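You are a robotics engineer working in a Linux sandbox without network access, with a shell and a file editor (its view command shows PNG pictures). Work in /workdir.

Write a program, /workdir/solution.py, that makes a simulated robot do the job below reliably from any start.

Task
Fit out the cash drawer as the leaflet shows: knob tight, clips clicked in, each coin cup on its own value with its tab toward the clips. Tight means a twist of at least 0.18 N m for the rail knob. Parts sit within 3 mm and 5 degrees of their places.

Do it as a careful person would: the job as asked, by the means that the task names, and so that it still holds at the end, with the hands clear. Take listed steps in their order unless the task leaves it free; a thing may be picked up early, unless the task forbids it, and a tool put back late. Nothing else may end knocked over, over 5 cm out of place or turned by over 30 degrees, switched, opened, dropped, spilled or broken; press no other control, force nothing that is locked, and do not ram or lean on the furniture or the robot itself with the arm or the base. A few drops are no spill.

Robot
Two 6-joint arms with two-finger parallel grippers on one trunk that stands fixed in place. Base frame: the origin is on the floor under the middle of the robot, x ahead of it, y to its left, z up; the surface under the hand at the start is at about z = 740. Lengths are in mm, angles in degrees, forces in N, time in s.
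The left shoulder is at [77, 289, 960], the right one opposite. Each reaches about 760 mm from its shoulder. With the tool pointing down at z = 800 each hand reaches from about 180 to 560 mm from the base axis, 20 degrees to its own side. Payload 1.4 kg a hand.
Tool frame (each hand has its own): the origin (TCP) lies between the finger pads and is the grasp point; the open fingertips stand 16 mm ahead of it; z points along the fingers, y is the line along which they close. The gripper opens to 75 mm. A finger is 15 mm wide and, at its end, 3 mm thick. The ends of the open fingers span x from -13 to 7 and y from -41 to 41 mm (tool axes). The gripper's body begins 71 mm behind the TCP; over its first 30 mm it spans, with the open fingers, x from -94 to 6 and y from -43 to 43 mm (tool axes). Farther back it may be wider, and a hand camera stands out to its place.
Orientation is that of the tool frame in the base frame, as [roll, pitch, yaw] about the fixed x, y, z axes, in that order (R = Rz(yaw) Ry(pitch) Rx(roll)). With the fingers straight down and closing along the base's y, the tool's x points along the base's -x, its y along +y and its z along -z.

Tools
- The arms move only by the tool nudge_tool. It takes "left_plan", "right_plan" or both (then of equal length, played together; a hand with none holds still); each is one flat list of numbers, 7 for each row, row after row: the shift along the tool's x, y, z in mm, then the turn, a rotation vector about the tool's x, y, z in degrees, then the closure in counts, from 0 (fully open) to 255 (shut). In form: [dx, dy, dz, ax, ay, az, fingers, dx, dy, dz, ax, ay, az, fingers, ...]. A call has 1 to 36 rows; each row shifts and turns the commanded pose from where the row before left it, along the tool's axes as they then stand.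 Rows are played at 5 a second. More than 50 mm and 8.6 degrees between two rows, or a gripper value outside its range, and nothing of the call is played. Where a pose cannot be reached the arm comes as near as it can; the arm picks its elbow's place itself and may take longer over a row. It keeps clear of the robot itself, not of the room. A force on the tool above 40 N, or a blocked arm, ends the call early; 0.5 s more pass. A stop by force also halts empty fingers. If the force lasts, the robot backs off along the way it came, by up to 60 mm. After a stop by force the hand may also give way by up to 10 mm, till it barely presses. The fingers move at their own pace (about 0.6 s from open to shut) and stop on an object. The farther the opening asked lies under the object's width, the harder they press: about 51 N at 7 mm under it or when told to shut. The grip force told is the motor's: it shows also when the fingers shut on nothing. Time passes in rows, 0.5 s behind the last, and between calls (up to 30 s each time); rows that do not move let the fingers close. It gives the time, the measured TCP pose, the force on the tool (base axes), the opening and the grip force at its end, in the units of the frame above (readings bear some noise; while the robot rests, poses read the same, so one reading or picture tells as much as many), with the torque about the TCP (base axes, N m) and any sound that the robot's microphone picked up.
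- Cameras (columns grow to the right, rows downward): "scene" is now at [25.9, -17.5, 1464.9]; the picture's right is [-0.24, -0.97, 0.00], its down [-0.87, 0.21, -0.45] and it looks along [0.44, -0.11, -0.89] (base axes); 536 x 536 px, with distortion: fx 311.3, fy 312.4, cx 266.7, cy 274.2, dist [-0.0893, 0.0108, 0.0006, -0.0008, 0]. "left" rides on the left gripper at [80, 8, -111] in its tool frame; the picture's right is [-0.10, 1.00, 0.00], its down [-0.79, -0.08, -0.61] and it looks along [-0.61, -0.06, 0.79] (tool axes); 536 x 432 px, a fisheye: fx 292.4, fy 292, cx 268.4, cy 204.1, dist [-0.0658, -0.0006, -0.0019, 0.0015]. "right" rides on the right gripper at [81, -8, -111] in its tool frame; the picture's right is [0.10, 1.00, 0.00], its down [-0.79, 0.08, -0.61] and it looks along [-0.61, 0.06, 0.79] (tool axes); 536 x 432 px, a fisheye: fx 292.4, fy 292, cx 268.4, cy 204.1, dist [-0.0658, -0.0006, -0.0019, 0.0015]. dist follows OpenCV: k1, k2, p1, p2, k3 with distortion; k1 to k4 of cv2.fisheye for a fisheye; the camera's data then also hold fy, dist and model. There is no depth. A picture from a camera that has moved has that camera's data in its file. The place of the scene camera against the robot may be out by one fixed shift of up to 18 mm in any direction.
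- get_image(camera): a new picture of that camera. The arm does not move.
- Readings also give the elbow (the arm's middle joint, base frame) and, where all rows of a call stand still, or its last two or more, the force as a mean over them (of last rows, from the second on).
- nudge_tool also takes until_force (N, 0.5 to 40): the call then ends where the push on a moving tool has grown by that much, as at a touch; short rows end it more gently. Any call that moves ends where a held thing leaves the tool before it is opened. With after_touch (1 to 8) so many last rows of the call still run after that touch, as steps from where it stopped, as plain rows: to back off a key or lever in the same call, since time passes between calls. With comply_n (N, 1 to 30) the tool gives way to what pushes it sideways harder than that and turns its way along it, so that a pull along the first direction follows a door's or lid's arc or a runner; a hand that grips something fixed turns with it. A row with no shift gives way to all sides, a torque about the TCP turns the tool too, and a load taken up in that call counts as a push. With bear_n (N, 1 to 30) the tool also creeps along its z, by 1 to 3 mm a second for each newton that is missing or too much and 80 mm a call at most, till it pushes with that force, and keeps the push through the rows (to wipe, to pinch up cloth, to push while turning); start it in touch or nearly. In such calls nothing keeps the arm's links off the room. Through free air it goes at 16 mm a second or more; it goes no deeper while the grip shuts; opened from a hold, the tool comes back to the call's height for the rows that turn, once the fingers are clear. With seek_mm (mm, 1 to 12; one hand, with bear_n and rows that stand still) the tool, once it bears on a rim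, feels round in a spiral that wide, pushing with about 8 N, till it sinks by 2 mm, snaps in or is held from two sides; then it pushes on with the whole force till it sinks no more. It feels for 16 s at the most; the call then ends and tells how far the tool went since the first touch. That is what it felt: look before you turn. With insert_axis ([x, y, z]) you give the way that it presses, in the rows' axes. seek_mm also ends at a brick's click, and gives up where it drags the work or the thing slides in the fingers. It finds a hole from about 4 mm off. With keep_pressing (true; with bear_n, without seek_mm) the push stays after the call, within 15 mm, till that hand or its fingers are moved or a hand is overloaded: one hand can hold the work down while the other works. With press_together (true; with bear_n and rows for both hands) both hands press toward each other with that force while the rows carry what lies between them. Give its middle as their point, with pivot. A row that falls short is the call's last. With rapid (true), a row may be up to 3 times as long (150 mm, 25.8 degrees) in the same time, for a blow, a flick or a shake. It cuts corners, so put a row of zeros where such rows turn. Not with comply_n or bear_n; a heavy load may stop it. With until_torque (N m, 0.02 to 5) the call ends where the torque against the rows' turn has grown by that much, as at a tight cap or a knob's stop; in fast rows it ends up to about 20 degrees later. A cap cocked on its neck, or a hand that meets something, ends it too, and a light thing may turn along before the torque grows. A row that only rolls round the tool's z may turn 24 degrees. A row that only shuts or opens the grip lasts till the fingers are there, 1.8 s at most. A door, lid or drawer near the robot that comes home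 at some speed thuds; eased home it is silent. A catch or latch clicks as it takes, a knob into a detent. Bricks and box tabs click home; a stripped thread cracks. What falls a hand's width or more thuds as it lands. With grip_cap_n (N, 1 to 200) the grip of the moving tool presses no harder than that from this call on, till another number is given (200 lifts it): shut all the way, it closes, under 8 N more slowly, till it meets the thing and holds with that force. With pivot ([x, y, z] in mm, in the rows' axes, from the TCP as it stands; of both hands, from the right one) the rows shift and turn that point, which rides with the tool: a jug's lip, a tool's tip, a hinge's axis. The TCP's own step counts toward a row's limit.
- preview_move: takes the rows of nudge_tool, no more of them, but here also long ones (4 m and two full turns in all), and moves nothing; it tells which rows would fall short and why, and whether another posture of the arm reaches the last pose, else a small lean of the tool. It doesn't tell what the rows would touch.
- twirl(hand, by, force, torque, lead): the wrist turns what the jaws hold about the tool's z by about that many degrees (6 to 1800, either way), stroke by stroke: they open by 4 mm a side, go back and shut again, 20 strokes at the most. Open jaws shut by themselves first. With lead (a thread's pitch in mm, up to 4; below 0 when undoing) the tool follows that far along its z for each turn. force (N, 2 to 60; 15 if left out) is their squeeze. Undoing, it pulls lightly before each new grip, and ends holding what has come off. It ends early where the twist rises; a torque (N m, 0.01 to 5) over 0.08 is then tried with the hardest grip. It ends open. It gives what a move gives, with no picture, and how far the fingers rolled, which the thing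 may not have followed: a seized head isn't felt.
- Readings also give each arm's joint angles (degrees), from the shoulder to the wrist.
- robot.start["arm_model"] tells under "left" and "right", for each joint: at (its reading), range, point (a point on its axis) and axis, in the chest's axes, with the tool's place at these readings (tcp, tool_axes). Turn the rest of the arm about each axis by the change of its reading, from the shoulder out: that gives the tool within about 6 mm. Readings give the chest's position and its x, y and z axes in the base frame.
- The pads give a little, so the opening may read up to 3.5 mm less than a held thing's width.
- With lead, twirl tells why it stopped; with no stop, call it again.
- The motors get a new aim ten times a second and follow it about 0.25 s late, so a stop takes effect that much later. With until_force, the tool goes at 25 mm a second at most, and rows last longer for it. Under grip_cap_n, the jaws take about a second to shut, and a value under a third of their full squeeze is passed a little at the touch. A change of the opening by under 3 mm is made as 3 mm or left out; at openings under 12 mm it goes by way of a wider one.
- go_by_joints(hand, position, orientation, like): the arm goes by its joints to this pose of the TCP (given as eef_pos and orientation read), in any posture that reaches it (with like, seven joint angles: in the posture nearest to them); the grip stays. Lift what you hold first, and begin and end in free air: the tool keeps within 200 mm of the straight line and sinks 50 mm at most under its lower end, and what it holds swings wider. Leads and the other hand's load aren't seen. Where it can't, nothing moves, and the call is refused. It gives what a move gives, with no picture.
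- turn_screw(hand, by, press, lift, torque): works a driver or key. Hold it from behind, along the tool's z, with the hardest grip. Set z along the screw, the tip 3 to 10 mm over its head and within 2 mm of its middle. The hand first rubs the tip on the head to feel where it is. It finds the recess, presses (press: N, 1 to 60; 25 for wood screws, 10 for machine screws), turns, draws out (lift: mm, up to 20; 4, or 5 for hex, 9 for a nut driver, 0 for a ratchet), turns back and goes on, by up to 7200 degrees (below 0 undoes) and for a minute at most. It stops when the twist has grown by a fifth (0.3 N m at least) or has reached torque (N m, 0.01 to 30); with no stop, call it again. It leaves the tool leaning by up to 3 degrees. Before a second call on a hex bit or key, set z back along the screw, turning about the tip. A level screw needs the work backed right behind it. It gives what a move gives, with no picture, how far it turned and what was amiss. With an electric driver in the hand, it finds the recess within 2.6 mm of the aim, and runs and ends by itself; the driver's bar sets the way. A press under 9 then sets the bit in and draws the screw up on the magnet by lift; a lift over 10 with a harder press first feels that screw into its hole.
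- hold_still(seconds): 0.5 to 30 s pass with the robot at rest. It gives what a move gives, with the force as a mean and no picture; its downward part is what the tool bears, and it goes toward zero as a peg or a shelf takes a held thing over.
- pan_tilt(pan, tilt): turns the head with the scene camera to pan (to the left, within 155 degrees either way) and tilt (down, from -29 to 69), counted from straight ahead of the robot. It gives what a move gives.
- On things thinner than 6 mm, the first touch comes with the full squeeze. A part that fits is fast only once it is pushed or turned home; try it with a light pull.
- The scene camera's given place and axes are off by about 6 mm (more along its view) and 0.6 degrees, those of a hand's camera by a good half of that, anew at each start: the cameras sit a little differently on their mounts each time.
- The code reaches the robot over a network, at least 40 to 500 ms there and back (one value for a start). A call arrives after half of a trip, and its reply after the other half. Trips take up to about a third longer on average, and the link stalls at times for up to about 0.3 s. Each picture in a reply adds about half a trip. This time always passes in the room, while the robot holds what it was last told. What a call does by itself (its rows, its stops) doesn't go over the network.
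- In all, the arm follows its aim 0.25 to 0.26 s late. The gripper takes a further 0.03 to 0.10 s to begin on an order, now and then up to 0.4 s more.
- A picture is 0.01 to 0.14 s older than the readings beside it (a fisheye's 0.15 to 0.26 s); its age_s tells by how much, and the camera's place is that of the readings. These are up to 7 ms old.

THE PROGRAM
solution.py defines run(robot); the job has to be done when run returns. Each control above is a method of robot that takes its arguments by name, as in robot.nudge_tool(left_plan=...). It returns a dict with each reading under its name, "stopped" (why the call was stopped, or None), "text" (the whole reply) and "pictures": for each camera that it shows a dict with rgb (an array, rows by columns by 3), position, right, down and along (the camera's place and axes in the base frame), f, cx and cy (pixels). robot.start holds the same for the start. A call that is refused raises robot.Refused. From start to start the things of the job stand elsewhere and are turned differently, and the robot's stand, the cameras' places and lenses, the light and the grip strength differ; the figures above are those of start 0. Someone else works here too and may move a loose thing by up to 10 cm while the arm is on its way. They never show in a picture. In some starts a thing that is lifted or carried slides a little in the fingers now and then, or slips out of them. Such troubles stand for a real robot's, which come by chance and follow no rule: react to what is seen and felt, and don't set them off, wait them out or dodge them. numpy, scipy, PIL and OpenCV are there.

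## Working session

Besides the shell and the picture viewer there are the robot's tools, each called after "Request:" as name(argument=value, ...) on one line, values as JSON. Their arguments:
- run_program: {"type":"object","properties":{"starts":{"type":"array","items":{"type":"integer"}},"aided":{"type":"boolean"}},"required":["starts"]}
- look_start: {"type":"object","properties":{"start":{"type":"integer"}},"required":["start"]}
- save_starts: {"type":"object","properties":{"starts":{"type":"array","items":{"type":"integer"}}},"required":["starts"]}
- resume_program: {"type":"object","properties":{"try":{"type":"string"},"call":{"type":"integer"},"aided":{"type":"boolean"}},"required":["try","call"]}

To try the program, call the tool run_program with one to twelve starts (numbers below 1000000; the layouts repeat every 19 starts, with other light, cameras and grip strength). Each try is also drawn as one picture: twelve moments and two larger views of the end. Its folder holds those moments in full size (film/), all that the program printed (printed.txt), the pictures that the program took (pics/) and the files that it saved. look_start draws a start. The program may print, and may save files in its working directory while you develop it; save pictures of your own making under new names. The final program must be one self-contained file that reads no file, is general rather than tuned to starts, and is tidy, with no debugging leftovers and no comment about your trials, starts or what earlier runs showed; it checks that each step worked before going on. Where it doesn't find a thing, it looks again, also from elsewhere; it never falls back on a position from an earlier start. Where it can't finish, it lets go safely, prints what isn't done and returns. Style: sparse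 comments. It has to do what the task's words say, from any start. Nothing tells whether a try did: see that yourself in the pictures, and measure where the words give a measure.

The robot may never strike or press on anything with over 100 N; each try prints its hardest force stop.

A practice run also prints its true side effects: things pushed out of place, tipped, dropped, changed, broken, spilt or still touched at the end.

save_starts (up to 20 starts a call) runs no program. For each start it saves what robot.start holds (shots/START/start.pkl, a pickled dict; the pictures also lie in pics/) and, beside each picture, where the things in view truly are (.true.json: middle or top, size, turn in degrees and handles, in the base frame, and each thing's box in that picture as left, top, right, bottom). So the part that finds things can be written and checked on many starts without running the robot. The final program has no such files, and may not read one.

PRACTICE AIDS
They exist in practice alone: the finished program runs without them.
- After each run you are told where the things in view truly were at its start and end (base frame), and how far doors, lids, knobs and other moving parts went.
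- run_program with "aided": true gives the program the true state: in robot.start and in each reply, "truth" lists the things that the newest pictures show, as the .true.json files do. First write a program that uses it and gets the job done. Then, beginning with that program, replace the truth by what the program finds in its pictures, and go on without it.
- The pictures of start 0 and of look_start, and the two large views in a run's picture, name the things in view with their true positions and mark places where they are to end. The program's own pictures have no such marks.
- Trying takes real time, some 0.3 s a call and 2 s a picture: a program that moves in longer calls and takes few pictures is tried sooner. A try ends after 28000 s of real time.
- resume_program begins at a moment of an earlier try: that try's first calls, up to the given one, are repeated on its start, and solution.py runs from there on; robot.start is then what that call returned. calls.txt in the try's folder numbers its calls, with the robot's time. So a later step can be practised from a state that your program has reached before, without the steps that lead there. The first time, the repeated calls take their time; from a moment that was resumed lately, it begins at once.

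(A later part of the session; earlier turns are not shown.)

```bash
cd /workdir && cat dev/g0.py dev/a1.py
```

```text
def pinches(kind):
    """Where two fingers can take a part: point, closing axis, width, depths of the tips past the point, cost."""
    if kind == "divider":
        yield from (((x, 0, 19.5), Y, 3.9, (3, -7), abs(x) / 40) for x in (0, 25, -25, 50, -50))
        yield from (((x, 0, 19.5), Z, 39, (0.9,), 1.0) for x in (0, 48, -48))
    elif kind == "rail":
        yield from (((x, 0, 5), Y, 27.8, (3.5, 1.7, 0), abs(x) / 25) for x in range(-90, 91, 15))
        for a in (4, -4, 8, -8, 12, -12):
            yield from (((x, 0, 5), rx(a) @ Y, 28.8, (1, -1), 1 + abs(a) / 4 + abs(x) / 25) for x in range(-45, 46, 15))
    elif kind == "knob":
        yield from (((0, 0, 19.5), rz(a) @ X, 26, (6, 3), 0.0) for a in range(0, 180, 15))
        yield from (((0, 0, 4.5), rz(a) @ X, 15.6, (3.5,), 0.7) for a in range(0, 180, 30))
        yield (0, 0, 12.9), Z, 25.8, (4,), 1.0
    elif kind == "clip":
        yield (0, 0, 9), Y, 16.9, (6, 3.5, 1), 0.0
        yield from (((-78.3, 0, -40), ry(a) @ X, 9.9, (6, 2, -1), 1.0) for a in range(0, 180, 15))
        yield (-78.3, 0, -40), Y, 20.8, (3, 0.5), 1.6
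        yield (0, 0, 4.7), Z, 25.4, (4, 0.5), 1.2
        yield from (((-26.1 - 52.2 * t, 0, 10.3 - 50.3 * t), unit((-50.3, 0, 52.2)), 1.9, (7.4,), 2.4) for t in (0.3, 0.55, 0.75))
    else:
        yield from (((21.4, y, 43), X, 3.5, (8, 4), abs(y) / 30) for y in (0, 7, -7))
        yield (21.4, 0, 42), Y, 31.6, (7, 3), 0.5
        yield from (((x, y, 22), Y, 2.5, (6, 1), 0.5) for x in (0, 7, -7) for y in (33.7, -33.7))
        yield from (((-21.6, y, 22), X, 2.5, (6, 1), 0.5) for y in (0, 16, -16))
        yield from (((0, y, 17), X, 45.6, (5,), 0.6) for y in (0, 24, -24))
        yield from (((x, y, 14.75), Z, 29.5, (5,), 1.0) for x, y in ((-19, 0), (0, 31), (0, -31)))


@functools.cache
def grasps_of(kind):
    """Poses of the hand in a part's frame, with their widths and costs: each pinch from every side and both ways round."""
    rows = []
    for point, axis, width, depths, cost in pinches(kind):
        first = unit(np.cross(axis, Y if abs(axis[1]) < 0.9 else X))
        for angle in np.arange(0, 360, 7.5):
            z = rot(axis * angle) @ first
            for y in (axis, -axis):
                R = np.c_[np.cross(y, z), y, z]
                rows += [(pose(point + z * (depth - 16), R), width, cost + 0.3 * k) for k, depth in enumerate(depths)]
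    return [np.array(column) for column in zip(*rows)]


def rough_grasps(thing):
    """Grasps that only bring a lump of a small part between the pads, however the hand stands to its faces."""
    lumps = [(KNOB.hulls[0], 40, 0)] * (thing.part is KNOB)
    if thing.part is CLIP:
        lumps = [(np.vstack(CLIP.hulls[::2]), 40, 0), (CLIP.hulls[1], 40, 0)]
        lumps += [(np.array([(-26.1 - 52.2 * u, y, 10.3 - 50.3 * u) for u in (t - 0.1, t + 0.1) for y in (6, -6)]), 8, 1.9)
                  for t in (0.15, 0.35, 0.6)]
    turns = np.array([hand_down(yaw, tilt) @ rz(spin) for tilt in range(4, 53, 6) for yaw in range(0, 360, 15 if tilt > 12 else 45)
                      for spin in range(0, 360, 10)])
    turns = turns[np.abs(turns[:, 2, 1]) < 0.55]
    slant, turns = np.abs(turns[:, 2, 1]), thing.T[:3, :3].T @ turns
    columns = [[np.zeros((0, 4, 4))], [[]], [[]]]
    for lump, widest, wire in lumps:
        local = lump @ turns
        middle, width = (local.min(1) + local.max(1)) / 2, np.ptp(local[..., 1], axis=1)
        for depth in (4, 0):
            for off in (0,) if wire else (0, 3, -3):
                G = np.tile(HERE, (len(turns), 1, 1))
                G[:, :3, :3], G[:, :3, 3] = turns, (turns @ (middle + (off, 0, depth - 16))[..., None])[..., 0]
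                for column, value in zip(columns, (G, width + wire, 3 + 2 * slant + abs(off) / 6 - depth / 8 + wire / 3)):
                    column.append(value[width < widest])
    return [np.concatenate(column) for column in columns]


class Hold:
    """One grasp G at one pose T of the part, with the opening and the way by which the fingers come and go."""

    def __init__(self, arm, index, G, width, T, cost, gap=None, way=Z, rough=False):
        self.arm, self.index, self.G, self.width, self.T, self.W = arm, index, G, width, T, T @ G
        self.cost, self.gap, self.way, self.rough = cost, gap or min(75.0, width + 16), way, rough


def strain(arm, W, press=0.0, steepest=62.0, rise=30.0):
    """Cost of hand poses for an arm that also has to rise from them and press below them; inf if it can't."""
    cost = np.full(W.shape[:-2], np.inf)
    tilt = np.degrees(np.arccos(np.clip(-W[..., 2, 2], -1, 1)))
    fit = tilt < steepest
    joints = [arm.posture.joints(shifted(W[fit], Z * up)) for up in dict.fromkeys((0, -press, rise))]
    least = np.min([slack(q) for q in joints], 0)
    cost[fit] = np.where(least > 2.5, (tilt[fit] / steepest) ** 2 * 1.5 + 1.5 * np.maximum(0, 1 - least / 12)
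                         + np.abs(joints[0][:, 5]) / 300, np.inf)
    return cost


def room(model, T, W, width, others):
    """Cost, opening and way for fingers that are to reach W beside these bodies, or None."""
    own = [(model, T)]
    if clearance(hand_at(W, width + 1.6), own, 1) < 0.1 or clearance(hand_at(W, width), others, 1) < 0.6:
        return None
    plumb = Z - W[:3, 1] * W[2, 1]
    ways = [unit(plumb), -W[:3, 2]] if plumb @ -W[:3, 2] > 0.3 else [-W[:3, 2]]
    found = []
    for spare in (16, 9):
        gap = min(75.0, max(width + spare, 13.0))
        free = clearance(hand_at(W, gap), others, 5)
        for way in ways if free > 0.6 else ():
            least = 5.0
            for back in (0, 7, 16, 28, 45):
                hand = hand_at(shifted(W, way * back), gap)
                least = clearance(hand, own + others if back else own, least)
                if least < 1.2:
                    break
            else:
                found.append((0.12 * (5 - free) + 0.3 * (5 - least) + 0.02 * (16 - spare), gap, way))
                break
        if found and found[0][0] < 0.3:
            break
    return min(found, key=lambda f: f[0], default=None)


def apart(part, take, put):
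    """How near the fingers of two hands come while one takes the part from the other; below 0 they collide."""
    least = 30.0
    for first, second in ((0, 0), (0, 15), (15, 0), (0, 40), (40, 0)):
        one = hand_at(take.G @ pose((0, 0, -first)), take.width + 12 * (second == 0))
        two = hand_at(put.G @ pose((0, 0, -second)), put.width + 16 * (first == 0))
        least = clearance(one, two, least)
        if least < 5 or clearance(one[2:], two[2:], 20) < 20 or clearance(one[:2] + two[:2], [(part.model, HERE)], 1) < -1:
            return -1.0
    return least


PLACES = np.array([(x, s * y, 0.0) for x in range(-135, 136, 18) for y in range(190, 407, 18) for s in (1, -1)])
MEETINGS = np.array([pose((x, y, z), rz(yaw) @ rx(roll) @ ry(dip)) for dip in range(30, 151, 15) for yaw in range(-40, 41, 20)
                     for roll in range(-40, 41, 20) for x in (320, 390) for y in (0, 70, -70) for z in (900, 960)])


class Leg:
    """A thing's way from one hold to the next: to its goal or only to a stop, by one hand or passed on at a meeting."""

    def __init__(self, take, put, final, meeting=None):
        self.take, self.put, self.final, self.meeting = take, put, final, meeting


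class Planner:
    """Finds how a thing gets from where it is to one of some goal poses, each with a fee."""

    def __init__(self, cell, thing, goals, fees=0.0, shunned=()):
        self.cell, self.arms, self.thing, self.part = cell, cell.arms, thing, thing.part
        self.goals, self.fees, self.others, self.rooms = goals, fees, cell.standing(thing), {}
        self.rise, self.press = {"divider": (50, 8), "knob": (20, 8), "clip": (20, 22)}.get(self.part.kind, (30, 6))
        self.relief = Relief([body for body in self.others if body[0].radius < 200 or body[0] in (BOARD, DRAWER)])
        self.G, self.width, self.base = grasps_of(self.part.kind)
        self.exact = np.arange(len(self.G))
        self.firm = np.flatnonzero(self.base < (0.95 if self.part in (CLIP, KNOB) else 99))
        self.rough = self.add(*rough_grasps(thing))
        here = thing.T @ self.G
        for W in shunned:
            near = np.linalg.norm(here[:, :3, 3] - W[:3, 3], axis=1) < 12
            self.base = self.base + 1.5 * (near & (np.einsum("nij,ij->n", here[:, :3, :3], W[:3, :3]) > 2.7))

    def add(self, G, width, base):
        self.G, self.width, self.base = (np.concatenate(pair) for pair in zip((self.G, self.width, self.base), (G, width, base)))
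        return np.arange(len(self.G) - len(G), len(self.G))

    def strains(self, poses, among, press=0.0):
        """By arm, grasp and pose; inf also where the fingers plainly stick in the ground."""
        W = np.array(poses)[None] @ self.G[among][:, None]
        rise = self.rise if poses is self.goals or self.thing.at_home else 6
        costs = np.array([strain(arm, W, press, rise=rise) for arm in self.arms])
        g, k = np.nonzero(np.isfinite(costs).any(0))
        tips = np.array([(x, s, z) for z, x0, x1, _ in FINGER[:3] for x in (x0, x1) for s in (1, -1)])
        tips = tips * np.stack([1 + 0 * g, self.width[among][g] / 2 + 7, 1 + 0 * g], -1)[:, None]
        P = np.einsum("nij,nkj->nki", W[g, k, :3, :3], tips) + W[g, k, None, :3, 3]
        stuck = (self.relief.at(P, True) > P[..., 2]).any(1)
        costs[:, g[stuck], k[stuck]] = np.inf
        return costs

    def hold(self, a, index, T, cost):
        G, width, key = self.G[index], self.width[index], (index, T.tobytes())
        if key not in self.rooms:
            self.rooms[key] = room(self.part.model, T, T @ G, width, self.others)
        if self.rooms[key]:
            extra, gap, way = self.rooms[key]
            return Hold(self.arms[a], index, G, width, T, cost + extra, gap, way, index >= len(self.exact))

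    def holds(self, poses, among, press=0.0, fees=0.0, most=120):
        """Holds that work at any of these poses, cheapest first; one for each arm and grasp."""
        costs = self.strains(poses, among, press) + self.base[among, None] + fees
        found, known = {}, len(self.rooms)
        for flat in np.argsort(costs, axis=None):
            a, g, k = np.unravel_index(flat, costs.shape)
            if np.isinf(costs[a, g, k]) or len(found) >= most or len(self.rooms) - known > 4000:
                break
            if (a, g) not in found and (hold := self.hold(a, among[g], poses[k], costs[a, g, k])):
                found[a, g] = hold
        return sorted(found.values(), key=lambda h: h.cost)

    def carry(self):
        """The best leg by which one hand takes the thing straight to a goal."""
        first = self.strains([self.thing.T], self.firm) + self.base[self.firm, None]
        usable = np.isfinite(first).any((0, 2))
        among, first = self.firm[usable], first[:, usable]
        last = self.strains(self.goals, among, self.press) + self.fees
        total, best, known = first + last, (np.inf, None), len(self.rooms)
        for flat in np.argsort(total, axis=None)[:20000]:
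            a, g, k = np.unravel_index(flat, total.shape)
            if total[a, g, k] >= best[0] - 0.1 or len(self.rooms) - known > (250 if best[1] else 1500):
                break
            take = self.hold(a, among[g], self.thing.T, first[a, g, 0])
            put = take and self.hold(a, among[g], self.goals[k], last[a, g, k])
            if put and take.cost + put.cost < best[0]:
                best = take.cost + put.cost, Leg(take, put, True)
        return best[1]

    def meeting(self, take, put):
        """Cost and pose of the thing at which one hand can pass it to the other."""
        left, right = (take.G, put.G)[::take.arm.side]
        across = unit(right[:3, 2] - left[:3, 2])
        ahead = left[:3, 2] + right[:3, 2]
        ahead = unit(ahead if np.linalg.norm(ahead) > 0.05 else left[:3, 0])
        frame = pose((left[:3, 3] + right[:3, 3]) / 2, np.c_[ahead, across, np.cross(ahead, across)])
        poses = self.cell.trunk[1] @ MEETINGS @ inv(frame)
        wrists = [(poses @ G @ np.r_[-TCP_FROM_WRIST, 1])[:, 1] for G in (left, right)]
        costs = np.where(wrists[0] - wrists[1] > 150, np.abs(MEETINGS[:, 1, 3]) / 300, np.inf)
        for hold in (take, put):
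            for back in (0, 50):
                fit = np.isfinite(costs)
                costs[fit] += strain(hold.arm, poses[fit] @ hold.G @ pose((0, 0, -back)), 0, 100, 0) / 2
        for k in np.argsort(costs)[:6]:
            hands = [body for hold in (take, put) for body in hand_at(poses[k] @ hold.G @ pose((0, 0, -20)), 40)]
            if np.isfinite(costs[k]) and clearance(hands + [(self.part.model, poses[k])], self.others, 15) >= 15:
                return costs[k], poses[k]
        return np.inf, None

    def pass_on(self, takes, puts):
        """The best leg that takes the thing with one hand and puts it with the other."""
        pairs = []
        for take in takes:
            for put in puts:
                angle = math.degrees(math.acos(np.clip(take.G[:3, 2] @ put.G[:3, 2], -1, 1)))
                span = np.linalg.norm(apply(take.G, 12 * Z) - apply(put.G, 12 * Z))
                if take.arm is not put.arm and angle > 50 and span > 15:
                    pairs.append((take.cost + put.cost + ((angle - 100) / 60) ** 2 + 20 / span, take, put))
        best, met = (np.inf, None), 0
        for hope, take, put in sorted(pairs, key=lambda p: p[0])[:1200]:
            if hope >= best[0] - 1.5 or met > (20 if best[1] else 100):
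                break
            if (tips := apart(self.part, take, put)) > 0:
                met += 1
                cost, M = self.meeting(take, put)
                if (cost := hope + cost + 0.05 * (30 - tips)) < best[0]:
                    best = cost, Leg(take, put, True, M)
        return best[1]

    def stops(self):
        """Poses in which the thing can be set down on a free part of the mat, with a fee for each."""
        poses, fees = [], []
        for rest, fee in self.part.stands:
            P = self.part.model.corners @ rest.T
            low, high, hull = P.min(0), P.max(0), cv2.convexHull(P[:, :2].astype(np.float32))
            foot = np.array([(x, y, low[2]) for x in np.arange(low[0] - 10, high[0] + 14, 5) for y in np.arange(low[1] - 10, high[1] + 14, 5)
                             if cv2.pointPolygonTest(hull, (x, y), True) > -11])
            for yaw in range(0, 360, 20):
                T = pose(R=rz(yaw)) @ pose(-np.r_[(low + high)[:2] / 2, low[2]])
                free = np.flatnonzero((self.relief.at(PLACES[:, None] + apply(T, foot)) == 0).all(1))
                free = free[::1 + len(free) // 16]
                poses += [shifted(T @ pose(R=rest), p) for p in PLACES[free]]
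                fees += [fee] * len(free)
        return poses, np.array(fees)

    def by_way_of(self, takes, stops, fees, onward):
        """The first leg of the best way that sets the thing down, to be taken up anew by one of the onward holds."""
        if not (stops and takes and onward):
            return None
        legs, tipped = [], np.array(stops)[:, 2, :3] @ self.thing.T[2, :3] < 0.8
        for holds in (takes, onward):
            arms = [self.arms.index(h.arm) for h in holds]
            costs = self.strains(stops, np.array([h.index for h in holds]), 3)[arms, np.arange(len(holds))]
            costs += 4 * np.outer([h.rough for h in holds], tipped)
            legs.append((holds, arms, costs, costs + np.array([h.cost for h in holds])[:, None]))
        hope, best, known = legs[0][3].min(0) + legs[1][3].min(0) + fees, (np.inf, None), len(self.rooms)
        for k in np.argsort(hope):
            if hope[k] >= best[0] - 0.2 or len(self.rooms) - known > (200 if best[1] else 1200):
                break
            pairs = []
            for holds, arms, costs, totals in legs:
                order = [i for i in np.argsort(totals[:, k])[:12] if np.isfinite(totals[i, k])]
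                tried = ((holds[i], self.hold(arms[i], holds[i].index, stops[k], costs[i, k])) for i in order)
                pairs.append(next((pair for pair in tried if pair[1]), None))
            if all(pairs) and (cost := sum(h.cost for pair in pairs for h in pair) + fees[k]) < best[0]:
                best = cost, Leg(*pairs[0], False)
        return best[1]

    def givers(self, puts):
        """Holds from which the other hand is likely to get the thing for one of these."""
        found = []
        for arm in self.arms:
            for put in [put for put in puts if put.arm is not arm][:1]:
                G = self.G[self.exact]
                span = np.linalg.norm((G @ (0, 0, 12, 1))[:, :3] - apply(put.G, 12 * Z), axis=1)
                for index in np.flatnonzero((span > 60) & (np.abs(G[:, :3, 2] @ put.G[:3, 1]) > 0.99))[::3]:
                    found.append(Hold(arm, index, G[index], self.width[index], HERE, self.base[index] + put.cost + 2.5))
        return found

    def plan(self, arm=None, afresh=False):
        """The next leg, or None. arm is the one that holds the thing, if any; afresh asks for a stop and a new grasp."""
        if arm:
            among = self.add([inv(arm.grip)], [arm.width], [0.0])
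            takes = [Hold(arm, among[0], self.G[-1], arm.width, self.thing.T, 0.0)]
            puts = self.holds(self.goals, among, self.press, self.fees) if not afresh else []
            leg = next((Leg(takes[0], put, True) for put in puts if put.arm is arm), None)
        else:
            leg = self.carry()
        if leg:
            return leg
        takes = takes if arm else self.holds([self.thing.T], self.exact)
        puts = self.holds(self.goals, self.firm, self.press, self.fees, 60)
        if self.part.kind != "cup" and not afresh and (leg := self.pass_on(takes, puts)):
            return leg
        firsts = sorted(takes + ([] if arm else self.holds([self.thing.T], self.rough, most=60)), key=lambda h: h.cost)[:60]
        stops, fees = self.stops()
        return (self.by_way_of(firsts, stops, fees, puts + self.givers(puts)) or not afresh and self.pass_on(takes, puts)
                or self.by_way_of(firsts, stops, fees, self.holds(stops[:40:4], self.exact, most=200)))


class Trouble(Exception):
    """A step did not work out."""


def lowest(bodies):
    return min(apply(T, model.corners)[:, 2].min() for model, T in bodies)


def in_axes(R, root):
    return np.kron(np.eye(2), R) @ root


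class Arm:
    """One arm with its camera. Poses named W are the hand's true ones, in the station's frame."""

    def __init__(self, cell, name):
        self.cell, self.name, self.side = cell, name, 1 if name == "left" else -1
        self.read(cell.robot.start)
        self.mount = self.stated_mount = inv(self.reading) @ View(cell.robot.start["pictures"][name]).T
        self.mount_root = in_axes(self.mount[:3, :3], spread((3, 3, 7), 0.4))
        self.rest = inverse(self.side, pose((300, 520 * self.side, 930), hand_down(30 * self.side)))
        self.aim, self.trim, self.closure, self.gain = self.reading, np.zeros(6), 0.0, np.ones(3)
        self.posture = self.held = self.grip = self.width = None

    def read(self, reply):
        R = Rotation.from_euler("xyz", reply[self.name + "_orientation"], degrees=True).as_matrix()
        self.reading = pose(reply[self.name + "_eef_pos"], R)
        self.q, self.gap = inverse(self.side, self.reading), reply[self.name + "_finger_gap"]
        self.force, self.torque = np.array(reply[self.name + "_force"]), np.array(reply[self.name + "_torque"])

    @property
    def W(self):
        return self.posture.true(self.q)

    def bodies(self, W, gap=None):
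        held = [(self.held.part.model, W @ self.grip)] if self.held else []
        return hand_at(W, self.gap if gap is None else gap) + held

    def order(self, W):
        """The pose to command for the hand to be at W."""
        q = self.posture.joints(twist(self.trim, W[:3, 3]) @ W)
        if slack(q) < 0:
            raise Trouble("out of reach")
        return forward(self.side, q)

    def play(self, poses, gaps=None, pace=45.0, swing=8.4, **options):
        """Plays commanded poses, each with an opening or None. Tells why the arm stopped early, if it did."""
        rows, last = [], self.aim
        for T, gap in zip(poses, gaps or [None] * len(poses)):
            if gap is not None:
                self.closure = float(np.clip(255 - gap * 255 / 75, 0, 255))
            far, turn = gap_between(last, T)
            count = max(1, math.ceil(far / pace), math.ceil(turn / swing))
            rows += [(blend(last, T, (i + 1) / count), self.closure) for i in range(count)]
            last = T
        for first in range(0, len(rows), 36):
            plan, last = [], self.aim
            for T, closure in rows[first:first + 36]:
                step, last = inv(last) @ T, T
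                plan += [*map(float, step[:3, 3]), *map(float, rotvec(step[:3, :3])), closure]
            reply = self.cell.call("nudge_tool", **{self.name + "_plan": plan}, **options)
            self.aim = self.reading if reply["stopped"] else last
            if reply["stopped"]:
                log("STOP", self.name, reply["stopped"])  #D
                return reply["stopped"]

    def glide(self, W, gap=None, pace=25.0, **options):
        return self.play([self.order(W)], [gap], pace, **options)

    def miss(self, W):
        here = self.W
        return np.r_[W[:3, 3] - here[:3, 3], rotvec(W[:3, :3] @ here[:3, :3].T)]

    def correct(self, W, gain=1.0):
        """Lets later commands make up for what the hand now lacks of W."""
        self.trim = np.clip(self.trim + self.miss(W) * np.repeat((gain, 0.7), 3), *np.outer((-1, 1), np.repeat((7, 2), 3)))

    def above(self, W, way, far):
        """The pose that far from W along the way, drawn toward the shoulder if it is out of reach."""
        inward = unit((apply(self.posture.base, self.posture.foot) - W[:3, 3]) * (1, 1, 0))
        poses = (shifted(W, way * far + inward * far * pull) for pull in (0, 0.1, 0.2, 0.35, 0.6, 1, -0.3, -0.6))
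        return next((U for U in poses if slack(self.posture.joints(U)) > 1), W)

    def raised(self, W, height):
        up = max(0.0, height - lowest(self.bodies(W)))
        return [self.above(W, Z, min(up, 30)), self.above(W, Z, up)]

    def arc(self, A, B):
        """Hand poses from A to B with the joints turning evenly."""
        first, last = self.posture.joints(A), self.posture.joints(B)
        count = max(1, math.ceil(np.abs(last - first).max() / 7.5))
        while True:
            path = [self.posture.true(first + (last - first) * i / count) for i in range(count + 1)]
            if all(far < 44 and turn < 8.2 for far, turn in map(gap_between, path, path[1:])):
                return path[1:]
            count += 1

    def routes(self, A, B):
        """Ways from A to B as rise, passage and descent, plain ones first."""
        far, turn = gap_between(A, B)
        if far < 130 and turn < 35:
            yield [], [blend(A, B, t) for t in np.linspace(0, 1, int(far / 20 + turn / 6) + 2)[1:]], []
        for height in (92, 140, 200):
            rise, descent = self.raised(A, height), self.raised(B, height)[::-1]
            yield rise, self.arc(rise[-1], descent[0]), descent[1:] + [B]
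            middle = (self.posture.joints(rise[-1]) + self.posture.joints(descent[0])) / 2
            middle[1:5] = 20, 85, 60, 0
            middle = self.posture.true(middle)
            yield rise, self.arc(rise[-1], middle) + self.arc(middle, descent[0]), descent[1:] + [B]

    def travel(self, W, gap=None):
        """Goes to W by a way that is clear of all that is known."""
        self.trim, start = np.zeros(6), self.W
        if slack(self.posture.joints(W)) < 0.5:
            raise Trouble("out of reach")
        if slack(self.q) < 0.5:
            start = self.posture.true(np.clip(np.nan_to_num(self.q, nan=30), LOW + (1, 1, 23, 1, 1, 1), HIGH - 1))
        others, wide = self.cell.obstacles(self), max(self.gap, gap or 0)

        def free(U):
            return clearance(self.bodies(U, wide), others, 14)

        for rise, passage, descent in self.routes(start, W):
            need = min(12, free(rise[-1] if rise else start) - 1, free(passage[-1]) - 1)
            if all(slack(self.posture.joints(U)) > 0.3 for U in rise + passage + descent) and all(
                    free(U) >= max(need, 3 if rise else 1) for U in passage):
                path = rise + (passage if rise else passage[-1:]) + descent
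                path = [U for U, before in zip(path, [start] + path) if max(gap_between(U, before)) > 0.3] or [W]
                stopped = self.play([self.order(U) for U in path], [None] * min(len(rise), len(path) - 1) + [gap] * len(path))
                self.check_hold()
                if not stopped and np.linalg.norm(self.miss(W)[:3]) > 8:
                    self.aim = self.reading
                    stopped = self.glide(W)
                if stopped or np.linalg.norm(self.miss(W)[:3]) > 8:
                    raise Trouble(stopped or "the arm fell short")
                return
        raise Trouble("no free way")

    @property
    def parked(self):
        return np.abs(self.q - self.rest).max() < 5

    def park(self):
        if not self.parked:
            self.travel(self.posture.true(self.rest))

    def close(self, thing, hold):
        """Grips the thing, which the pads then centre and square."""
        self.play([self.aim], [0])
        log("closed", self.gap, hold.width)  #D
        if not max(0.5, hold.width - (14 if hold.rough else 4.5)) < self.gap < hold.width + 3:
            self.play([self.aim], [max(hold.gap, self.gap + 6)])
            raise Trouble("the fingers missed it")
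        pads = inv(self.W) @ thing.T @ hold.G
        turn = np.degrees(np.cross(pads[:3, 1], Y)) * (not hold.rough)
        square = twist(np.r_[0, -apply(pads, 12 * Z)[1], 0, turn], apply(pads, 12 * Z))
        self.held, self.grip, self.width = thing, square @ pads @ inv(hold.G), self.gap

    def check_hold(self):
        if self.held and self.gap < max(0.45, 0.4 * self.width - 1):
            self.held.T, self.held.sure, self.held = self.W @ self.grip, False, None
            raise Trouble("it slipped out")

    def withdraw(self, way, far=42):
        W, self.trim = self.W, np.zeros(6)
        self.play([self.order(self.above(W, way, far * share)) for share in (0.5, 1)], None, 15)

    def picture(self):
        time.sleep(0.25)
        view = View(self.cell.call("get_image", camera=self.name)["pictures"][self.name])
        self.reading = view.T @ inv(self.stated_mount)
        self.q = inverse(self.side, self.reading)
        return view

    def calibrate(self):
        """Finds how the camera sits on the hand from the fingers in a picture."""
        view = self.picture()
        view.T = self.mount
        fit = Fit([(view, [(BOARD, inv(self.W))])], [(make_hand(round(self.gap, 1)), HERE)], self.mount[:3, 3], self.mount_root, spacing=3)
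        log("mount", self.name, self.mount_root @ fit.z, fit.support, fit.seen)  #D
        if fit.support > 0.35:
            z, information = fit.tempered(40)
            self.mount = inv(twist(self.mount_root @ z, self.mount[:3, 3])) @ self.mount
            self.mount_root = self.mount_root @ np.linalg.cholesky(np.linalg.inv(information))
        return fit.support > 0.35

    def look(self, marks=None):
        """A picture, with the camera placed by the fixed things in it."""
        view, cell = self.picture(), self.cell
        marks = marks or cell.fixed[:2]
        for again in (False, True):
            W = self.posture.foresee(self.q)
            view.T = W @ self.mount
            others = [body for body in cell.seen(None, self) if all(body[0] is not model for model, _ in marks)]
            vague = np.linalg.norm(self.posture.root[:3]) > 6
            fit = Fit([(view, others)], marks, W[:3, 3], self.posture.root, starts=6 if vague else 3)
            view.placed = fit.seen > (120 if vague else 20) and fit.support > (0.42 if vague else 0.3)
            log("look", self.name, W[:3, 3], "fix", self.posture.root @ fit.z, "sup %.2f" % fit.support, fit.seen, view.placed)  #D
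            if view.placed:
                z, information = fit.tempered(30)
                self.posture.learn(-z, information)
            if view.placed or again or fit.seen < 150:
                break
            self.posture.doubt(5, 0.7)
        view.T = self.W @ self.mount
        if self.held:
            self.held.T = self.W @ self.grip
        self.gain = balance(view, cell.seen(None, self), self.gain)
        return view
```

```bash
cd /workdir && cat dev/c1.py dev/s1.py
```

```text
SURE = 0.55
USUAL = {"divider": (-85, 255, 0), "rail": (0, 400, 0), "knob": (-60, 345, 0), "clip": (180, 200, 0), "cup": (0, -330, 0)}
SWEEP = np.array([(x, y, 0) for x in (-110, 175) for y in (-470, -280, -90, 90, 280, 470)], float)
TRUNK = Model().rod((0, 0, 600), (0, 0, 1500), 75, "hand", 8).done(25)


class Cell:
    """The robot and what it knows of the station."""

    def __init__(self, robot):
        self.robot, self.arms, self.clicks = robot, [], 0
        self.arms = [Arm(self, "left"), Arm(self, "right")]
        self.fixed, self.trunk, self.scene, self.scene_gain = [(BOARD, HERE), (DRAWER, HERE)], None, None, np.ones(3)
        self.dividers = [Thing(DIVIDER, "divider") for _ in range(3)]
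        self.rail, self.knob = Thing(RAIL, "rail"), Thing(KNOB, "knob")
        self.clips = [Thing(CLIP, "clip") for _ in range(4)]
        self.cups = {paint: Thing(part, paint + " cup") for paint, part in CUPS.items()}
        self.things = self.dividers + [self.rail, self.knob] + self.clips + list(self.cups.values())

    def call(self, name, **arguments):
        try:
            reply = getattr(self.robot, name)(**arguments)
        except self.robot.Refused as refusal:
            raise Trouble(refusal) from None
        self.clicks += any("heard" in line and ("snap" in line or "click" in line) for line in reply["text"].splitlines())
        for arm in self.arms if "left_eef_pos" in reply else ():
            arm.read(reply)
        return reply

    def other(self, arm):
        return self.arms[arm is self.arms[0]]

    def holder(self, thing):
        return next((arm for arm in self.arms if arm.held is thing), None)

    def lying(self, but=None):
        return [t for t in self.things if t is not but and t.T is not None and not self.holder(t)]

    def standing(self, but=None):
        """All but the hands and what they hold."""
        return self.fixed + [self.trunk] + [t.body for t in self.lying(but)]

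    def obstacles(self, arm):
        other = self.other(arm)
        return self.standing() + other.bodies(other.W)

    def seen(self, but, arm=None):
        """What a camera can expect to see."""
        bodies = self.fixed + [t.body for t in self.lying(but) if t.sure]
        for each in self.arms if arm else ():
            if each is arm or not each.parked:
                bodies.append((make_hand(round(each.gap)), each.W))
            if each.held not in (None, but):
                bodies.append((each.held.part.model, each.W @ each.grip))
        return bodies

    def relief(self, but=None):
        return Relief([(BOARD, HERE), (DRAWER, HERE)] + [t.body for t in self.lying(but) if t.done])

    def begin(self):
        for arm in self.arms:
            count = math.ceil(np.abs(arm.rest - arm.q).max() / 5) + 1
            arm.play([forward(arm.side, arm.q + (arm.rest - arm.q) * (i + 1) / count) for i in range(count)])
        for pan, tilt in ((0, 60), (-12, 54), (12, 66)):
            self.call("pan_tilt", pan=pan, tilt=tilt)
            view = View(self.call("get_image", camera="scene")["pictures"]["scene"])
            fit = find_station(view, 754)
            log("station", fit.T[:3, 3], fit.support)  #D
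            if fit.support > 0.3:
                break
        else:
            raise Trouble("the drawer is not in sight")
        station = pose((*fit.T[:2, 3], 754), rz(heading(fit.T[:3, 0])))
        self.trunk, self.scene_pose = (TRUNK, inv(station)), inv(fit.T)
        for arm in self.arms:
            arm.posture = Posture(arm.side, station)
        self.overview(view)
        leaflet = find_leaflet(self.scene, self.fixed)
        self.fixed.append((LEAFLET, pose((210, 0, TABLE)) if leaflet is None else leaflet))
        for arm in self.arms:
            self.warm_up(arm)
            if arm.side > 0:
                self.check_stock(arm)
        for cup in self.cups.values():
            self.glimpse(cup)
        for thing in self.things[::-1]:
            self.find(thing, True)

    def overview(self, view=None):
        if view is None:
            for arm in self.arms:
                arm.park()
            view = View(self.call("get_image", camera="scene")["pictures"]["scene"])
        view.T = self.scene_pose @ view.T
        fit = Fit([(view, [t.body for t in self.lying() if t.sure])], self.fixed[:2], np.zeros(3), spread((4, 4, 1), (0.2, 0.2, 1)))
        view.T = inv(fit.move) @ view.T
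        self.scene, self.scene_gain = view, balance(view, self.seen(None), self.scene_gain)

    def viewpoint(self, target, arms, past, side, ranges, thing):
        """An arm and a pose from which its camera has a near and open view of the target, unlike the past ones."""
        found = []
        for arm in arms or self.arms:
            other = self.other(arm)
            ahead, busy = heading(target - apply(arm.posture.base, arm.posture.foot)), other.held is not None
            poses = [pose(target - R @ (28, 0, far), R) for far in ((130, 170, 220) if busy else ranges)
                     for yaw in range(-120, 121, 30) for pitch in (-15, 0, 12, 25, 38) for roll in (0, 20, -20, 35, -35)
                     for R in [hand_down(ahead + yaw, pitch, roll)]]
            poses = np.array([shifted(W, Z * max(0, 100 - W[2, 3])) for W in poses])
            eyes = (poses @ arm.mount)[:, :3, 3]
            far = np.linalg.norm(eyes - target, axis=1)
            costs = strain(arm, poses) + far / 70 + (5 if busy else 3) * (1 - (eyes - target) @ side / far)
            costs += sum(2 * np.exp(-np.linalg.norm(eyes - eye, axis=1) / 70) for eye in past) + 1.0 * (not other.parked)
            around = target + np.array([(0, 0, 0), (14, 0, 0), (-14, 0, 0), (0, 14, 0), (0, -14, 0)])
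            if thing:
                around = np.vstack([around] + [apply(thing.T, hull.mean(0)) for hull in thing.part.hulls[:2]] * 2)
            for k in np.argsort(costs)[:120 if busy else 70]:
                hand = arm.bodies(poses[k], 75)
                if np.isfinite(costs[k]) and clearance(hand, self.standing(), 20) >= 20 and (
                        not busy or clearance(hand, other.bodies(other.W), 50) >= 50):
                    depths = np.linalg.norm(around - eyes[k], axis=1)
                    bodies = self.seen(thing, arm if busy else None) + [(make_hand(75), poses[k])]
                    hidden = cast(bodies, eyes[k], (around - eyes[k]) / depths[:, None])[0] < depths - (20 if thing else 45)
                    found.append((costs[k] + 3 * hidden.mean(), arm, poses[k]))
        if not found:
            raise Trouble("no place to look from")
        return min(found, key=lambda f: f[0])[1:]

    def look_at(self, target, arms=None, past=(), marks=None, side=Z, ranges=(85, 115, 160), thing=None):
        arm, W = self.viewpoint(np.array(target, float), arms, past, side, ranges, thing)
        if not self.other(arm).held:
            self.other(arm).park()
        arm.travel(W, 75)
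        return arm, arm.look(marks)

    def warm_up(self, arm):
        """Learns where the camera sits on the hand and where the hand truly is."""
        self.other(arm).park()
        arm.travel(pose((-95, 330 * arm.side, 135), hand_down(35 * arm.side, -8)), 75)
        good = 0
        for gap in (75, 30, 55, 15):
            if good < 2:
                arm.play([arm.aim], [gap])
                good += arm.calibrate()
        past = []
        for target in ((-60, 150, 20), (40, 230, 20), (0, 100, 20), (-60, 260, 0)):
            if len(past) < 1 or np.linalg.norm(arm.posture.root[:3]) > 6 and not view.placed:
                view = self.look_at(np.multiply(target, (1, arm.side, 1)), [arm], past)[1]
                past.append(view.T[:3, 3])
        if not view.placed:
            raise Trouble("the %s hand's camera can't make out the drawer" % arm.name)

    def check_stock(self, arm):
        """Looks for the parts that come in holders."""
        stock = [(part.model, T) for part, homes in HOMES.items() for T in homes]
        for target in ((-70, 290, 15), (90, 290, 25)):
            view = self.look_at(target, [arm], (), self.fixed[:2] + stock)[1]
            for part, homes in HOMES.items():
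                for home in homes:
                    self.check_home(view, arm, part, home)
        for thing in [self.knob] + self.clips:
            if not thing.sure and not self.spot(view, arm, thing) and thing.part is CLIP:
                break

    def check_home(self, view, arm, part, home):
        alike = [t for t in self.things if t.part is part]
        if all(t.sure for t in alike) or any(t.sure and difference(part, t.T, home)[0] < 10 for t in alike):
            return
        others = self.seen(None, arm) + [(p.model, T) for p, homes in HOMES.items() for T in homes if T is not home]
        sighting = Sighting(view, part, home, others, spread((1.5, 1, 0.5), (0.7, 0.7, 1)))
        log("home", part.kind, home[:3, 3], sighting)  #D
        if sighting.score > SURE:
            thing = next(t for t in alike if not t.sure)
            thing.T, thing.sure = sighting.T, True

    def spot(self, view, arm, thing, doubt=0):
        """Updates a thing from a hand's picture and tells whether it was seen. The more doubt, the more poses are tried."""
        part, others, relief = thing.part, self.seen(thing, arm), self.relief(thing)
        found = []
        if thing.T is not None:
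            found = [grounded(view, track(view, part, thing.T, others), others, relief)]
            log("track", thing.name, found[0])  #D
            if found[0].share < 0.6 and not doubt:
                return False
        if not (found and thing.sure) or found[0].score < (0.8 if doubt else 0.65):
            found += detect(view, part, others, relief, None if thing.T is None else thing.centre, 160, doubt > 1)[:1]
            log("detect", thing.name, *found)  #D
        best = max(found, key=lambda s: s.rank + 0.03 * (s is found[0] and thing.sure), default=None)
        if best and best.score > SURE:
            thing.T, thing.sure = best.T, best.fit.seen > 35
            return thing.sure
        if not best or best.score < 0.35:
            thing.sure = False
        return False

    def review(self, view, arm, thing, doubt=1):
        """Updates the thing and the loose things around it. Tells whether the thing was seen."""
        seen = self.spot(view, arm, thing, doubt)
        for other in self.lying(thing):
            if not other.done and view.inside(view.project(other.centre), 30):
                if np.linalg.norm(other.centre - thing.centre) < (115 if other.sure else 170):
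                    self.spot(view, arm, other)
        return seen

    def glimpse(self, thing):
        """Takes the rough place of a thing from the scene camera's last picture."""
        others = self.fixed + [t.body for t in self.lying(thing)]
        found = detect(self.scene, thing.part, others, self.relief(thing))[:1]
        log("glimpse", thing.name, *found)  #D
        thing.T = found[0].T if found and found[0].score > 0.3 else None

    def approach(self, thing):
        """Looks at where the thing is believed to be, from a second side if need be."""
        past = []
        while thing.T is not None and len(past) < 2:
            try:
                arm, view = self.look_at(thing.centre, None, past, thing=thing)
            except Trouble:
                break
            past.append(view.T[:3, 3])
            if self.review(view, arm, thing, len(past)):
                return True
        return False

    def find(self, thing, fresh=False):
        """Tells whether the thing's pose is known, after a search with all cameras if need be."""
        last = np.array(USUAL[thing.part.kind]) if thing.T is None else thing.centre
        if thing.sure or self.approach(thing):
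            return True
        if not fresh:
            self.overview()
        self.glimpse(thing)
        if self.approach(thing):
            return True
        for target in sorted(SWEEP, key=lambda p: np.linalg.norm(p - last)):
            try:
                arm, view = self.look_at(target, ranges=(150, 190))
            except Trouble:
                continue
            for found in detect(view, thing.part, self.seen(thing, arm), self.relief(thing))[:2]:
                log("sweep", thing.name, found)  #D
                thing.T, thing.sure = found.T, found.score > 0.7 and found.fit.seen > 100
                if thing.sure or found.score > 0.4 and self.approach(thing):
                    return True
        thing.T = None
        return False


def aligned(part, T, like):
    """Of the poses in which the part looks the same, the one nearest to like."""
    if part.kind == "knob":
        x = like[:3, 0] @ T[:3, :3]
        return T @ pose(R=rz(heading(x)))
    twins = [T]
    if part.turns == 180:
        flips = (rz(180), rx(180), ry(180))
        twins += [T @ pose(part.model.middle - R @ part.model.middle, R) for R in flips]
    return min(twins, key=lambda U: gap_between(U, like)[1])


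def reach(arm, W, way, backs):
    """Goes in to W by steps, each of which makes up for what the last one lacked."""
    for back in backs:
        U = shifted(W, way * back)
        stopped, miss = arm.glide(U), arm.miss(U)
        log("approach", back, miss)  #D
        if stopped or miss[:3] @ way < -4.5:
            raise Trouble("the fingers met something")
        arm.correct(U)
    if np.abs(miss[:3] @ W[:3, :3] * (1, 0.6, 1)).max() > 1.5:
        arm.glide(U)


def take(cell, thing, hold):
    """Closes the fingers on the thing, unless a last look shows that the hold no longer suits."""
    arm = hold.arm
    cell.other(arm).park()
    arm.travel(arm.above(hold.W, hold.way, 42), hold.gap)
    seen, thing.sure = cell.review(arm.look(), arm, thing), False
    if not seen:
        raise Trouble("it is not in sight")
    thing.T = aligned(thing.part, thing.T, hold.T)
    W = thing.T @ hold.G
    if hold.rough:
        W = shifted(hold.W, apply(W, 12 * Z) - apply(hold.W, 12 * Z))
    far, turn = gap_between(W, hold.W)[0], gap_between(thing.T, hold.T)[1]
    log("take", far, turn, clearance(hand_at(W, hold.gap), cell.standing(thing), 2))  #D
    if far > 8 or turn > 8 or slack(arm.posture.joints(W)) < 1 or clearance(hand_at(W, hold.gap), cell.standing(thing), 2) < -0.5:
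        thing.sure = True
        return False
    try:
        reach(arm, W, hold.way, (13, 0))
        arm.close(thing, hold)
    except Trouble:
        arm.withdraw(hold.way)
        raise
    thing.sure = True
    return True


def hand_over(cell, leg):
    """One hand holds the thing up, and the other, led by its camera, takes it."""
    giver, taker, hold = leg.take.arm, leg.put.arm, leg.put
    thing = giver.held
    taker.park()
    giver.travel(leg.meeting @ leg.take.G)
    T = giver.W @ giver.grip
    taker.travel(leg.meeting @ hold.G @ pose((0, 0, -50)), min(75, hold.width + 18))
    try:
        for back, size in ((22, 2.2), (0, 1)):
            view = taker.look()
            giver.check_hold()
            others = cell.seen(thing, taker)
            found = Sighting(view, thing.part, T, others, spread(2 * size, 2.2 * size))
            found = track(view, thing.part, found.T, others)
            log("passed", found, "change", (inv(T) @ found.T)[:3, 3], rotvec((inv(T) @ found.T)[:3, :3]))  #D
            if found.score < 0.5:
                raise Trouble("the other hand can't make it out")
            thing.T = T = aligned(thing.part, found.T, T)
            giver.grip, W = inv(giver.W) @ T, T @ hold.G
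            if clearance(hand_at(W, taker.gap), hand_at(giver.W, giver.gap), 3) < 2:
                raise Trouble("it has turned in the fingers")
            reach(taker, W, -W[:3, 2], (back,) if back else (11, 0))
        taker.close(thing, hold)
    except Trouble:
        taker.withdraw(-taker.W[:3, 2], 50)
        raise
    giver.held = None
    giver.play([giver.aim], [min(75, giver.width + 14)])
    giver.withdraw(-giver.W[:3, 2], 50)
    giver.park()


def inspect(cell, arm, view):
    """Makes sure that the thing is still held, and finds out if it has slid in the fingers."""
    thing, W = arm.held, arm.W
    arm.check_hold()
    others, T, pads = cell.seen(thing, arm), W @ arm.grip, apply(W, (0, 0, 8))
    root = in_axes(W[:3, :3], spread((0.5, 0.4, 0.5), (0.9, 0.5, 0.4)))
    tight = Sighting(view, thing.part, T, others, root, pads)
    score, best = max(0.4, tight.score + 0.06), twist(root @ tight.fit.tempered(15)[0], pads) @ T if tight.score > 0.4 else T
    log("held", tight, "change", (inv(T) @ best)[:3, 3], rotvec((inv(T) @ best)[:3, :3]))  #D
    trials = [(0, 1.5)] + [(turn, 5) for turn in (0, 15, -15, 30, -30, 50, -50)]
    for k, (turn, askew) in enumerate(trials if thing.part is not DIVIDER else ()):
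        if k and score > 0.62:
            break
        root = in_axes(W[:3, :3], spread((3, 0.6, 3), (askew, 5, askew)))
        wide = Sighting(view, thing.part, twist(np.r_[0, 0, 0, W[:3, 1] * turn], pads) @ T, others, root, pads)
        if wide.score > score + 0.03 * bool(k):
            score, best = wide.score, wide.T
            log("SLID", wide, "change", (inv(T) @ best)[:3, 3], rotvec((inv(T) @ best)[:3, :3]))  #D
    thing.T = aligned(thing.part, best, T)
    arm.grip = inv(W) @ thing.T


def inspect_from_side(cell, arm):
    """The other hand's camera sees what the own one, which looks along the pads, can't."""
    thing, W, other = arm.held, arm.W, cell.other(arm)
    thing.T = T = W @ arm.grip
    side = unit(W[:3, 1] * np.sign(W[1, 1] * other.side) + 0.6 * Z)
    view = cell.look_at(thing.centre, [other], (), cell.fixed[1:2], side, thing=thing)[1]
    arm.check_hold()
    for size in (1, 2.5):
        root = in_axes(W[:3, :3], spread((3 * size, 0.5, 3 * size), (0.4, 4 * size, 0.4)))
        sighting = Sighting(view, thing.part, T, cell.seen(thing, other), root, apply(W, (0, 0, 8)))
        log("side", sighting, "change", (inv(T) @ sighting.T)[:3, 3], rotvec((inv(T) @ sighting.T)[:3, :3]))  #D
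        if sighting.score > SURE:
            found = aligned(thing.part, sighting.T, T)
            thing.T = found if max(gap_between(found, T)) > 3 else blend(T, found, 0.5)
            arm.grip = inv(W) @ thing.T
            return


BEND = 0.22


class Guide:
    """Leads a held thing down to its goal. place is how far it is to be off: along x, along y and in turn."""

    def __init__(self, cell, arm, goal):
        self.cell, self.arm, self.goal, self.place = cell, arm, goal, np.zeros(3)

    def at(self, h):
        x, y, yaw = self.place
        return twist(np.array([x, y, h, 0, 0, yaw]), self.goal[:3, 3]) @ self.goal @ inv(self.arm.grip)

    def offset(self, point=(0, 0, 0)):
        point = self.goal[:3, 3] + point
        return apply(self.arm.W @ self.arm.grip @ inv(self.goal), point) - point

    @property
    def load(self):
        """The upward force on the hand, beyond what friction in the joints feigns."""
        return max(0.0, self.arm.force[2] - 2.5)

    def go(self, *heights, pace=10.0):
        """Gives the height reached. A loaded arm bends more than its joints tell."""
        stopped = self.arm.play([self.arm.order(self.at(h)) for h in heights], None, pace)
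        log("go %.1f" % heights[-1], self.place, "is", self.offset(), "F", self.arm.force, "M", self.arm.torque * 10, "gap", self.arm.gap)  #D
        self.arm.check_hold()
        if stopped:
            raise Trouble(stopped)
        return self.offset()[2] + BEND * self.load

    def look(self):
        """Tells by how much the picture corrects the place of the thing."""
        before = self.offset()
        inspect(self.cell, self.arm, self.arm.look(self.cell.fixed[1:2]))
        return np.linalg.norm(self.offset() - before)

    def hover(self, h):
        """Comes to rest at this height, led by the cameras."""
        arm = self.arm
        arm.travel(arm.above(self.at(h), Z, 14))
        for rise in (7, 0):
            self.look()
            if rise and arm.held.part is DIVIDER:
                inspect_from_side(self.cell, arm)
            self.go(h + rise)
            arm.correct(self.at(h + rise), 0.9 if rise else 0.6)

    def peck(self, rim, point=(0, 0, 0), along_x=X, along_y=Y, play=0.6, tries=25, sunk=2.8, lift=4.0, depth=6.0):
        """Lowers a point of the part on the rim of its hole, each time where the hole most likely is, till it sinks.

        along_x and along_y are the changes of place that move the point by a millimetre that way, or None."""
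        free = np.array([along_x is not None, along_y is not None])
        moves = np.array([way for way in (along_x, along_y) if way is not None], float)
        spots = np.stack(np.meshgrid(*[np.arange(-4, 4.1, 0.25)] * len(moves)), -1).reshape(-1, len(moves))
        prior, aim = (1 + (spots ** 2).sum(1) / 2) ** -2.5, np.zeros(len(moves))
        odds = prior
        for count in range(1, tries + 1):
            h = self.go(rim + lift, rim + lift, rim - 1, rim - depth)
            if h > rim - sunk and self.load < 1.5:
                self.arm.trim[2] = max(-8, self.arm.trim[2] - 2)
                h = self.go(rim - depth - 1)
            if h < rim - sunk:
                return
            landed = self.offset(point)[:2][free]
            odds = odds * (1 - 0.9 * np.exp(-((spots - landed) ** 2).sum(1) / (2 * play ** 2)))
            self.arm.trim[2] += min(2, max(0, self.load - 2.2 * depth) / 3)
            if count % 6 == 0:
                self.go(rim + lift)
                odds = prior if self.look() > 1 else odds
            target = spots[odds.argmax()]
            self.place = self.place + (target - aim + 0.6 * np.clip(aim - landed, -3, 3)) @ moves
            aim = target
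        raise Trouble("it does not go in")


def set_down(guide):
    guide.hover(14)
    guide.go(4, -2.5)


def let_go(arm, gap, way):
    thing = arm.held
    thing.T, arm.held = arm.W @ arm.grip, None
    arm.play([arm.aim], [gap])
    arm.withdraw(way)


def put_away(cell, arm):
    """Lowers what the hand holds, as it hangs, onto the nearest free place or else onto what is below, and lets go."""
    thing, W, others = arm.held, arm.W, cell.obstacles(arm)
    low, centre = lowest(arm.bodies(W)), apply(W @ arm.grip, thing.part.model.middle) * (1, 1, 0)
    free = (U for place in sorted(PLACES, key=lambda p: np.linalg.norm(p - centre)) for U in [shifted(W, place - centre - Z * low)]
            if slack(arm.posture.joints(U)) > 2 and clearance(arm.bodies(shifted(U, Z * 6)), others, 5) >= 5)
    try:
        U = next(free, None)
        if U is None:
            U = next(U for down in range(0, 400, 3) for U in [shifted(W, -Z * down)] if clearance(arm.bodies(U), others, 2) < 2)
        arm.travel(arm.above(U, Z, 15))
        arm.glide(U, None, 8)
    finally:
        if arm.held:
            let_go(arm, min(75, arm.gap + 14), Z)
        thing.sure = False
```

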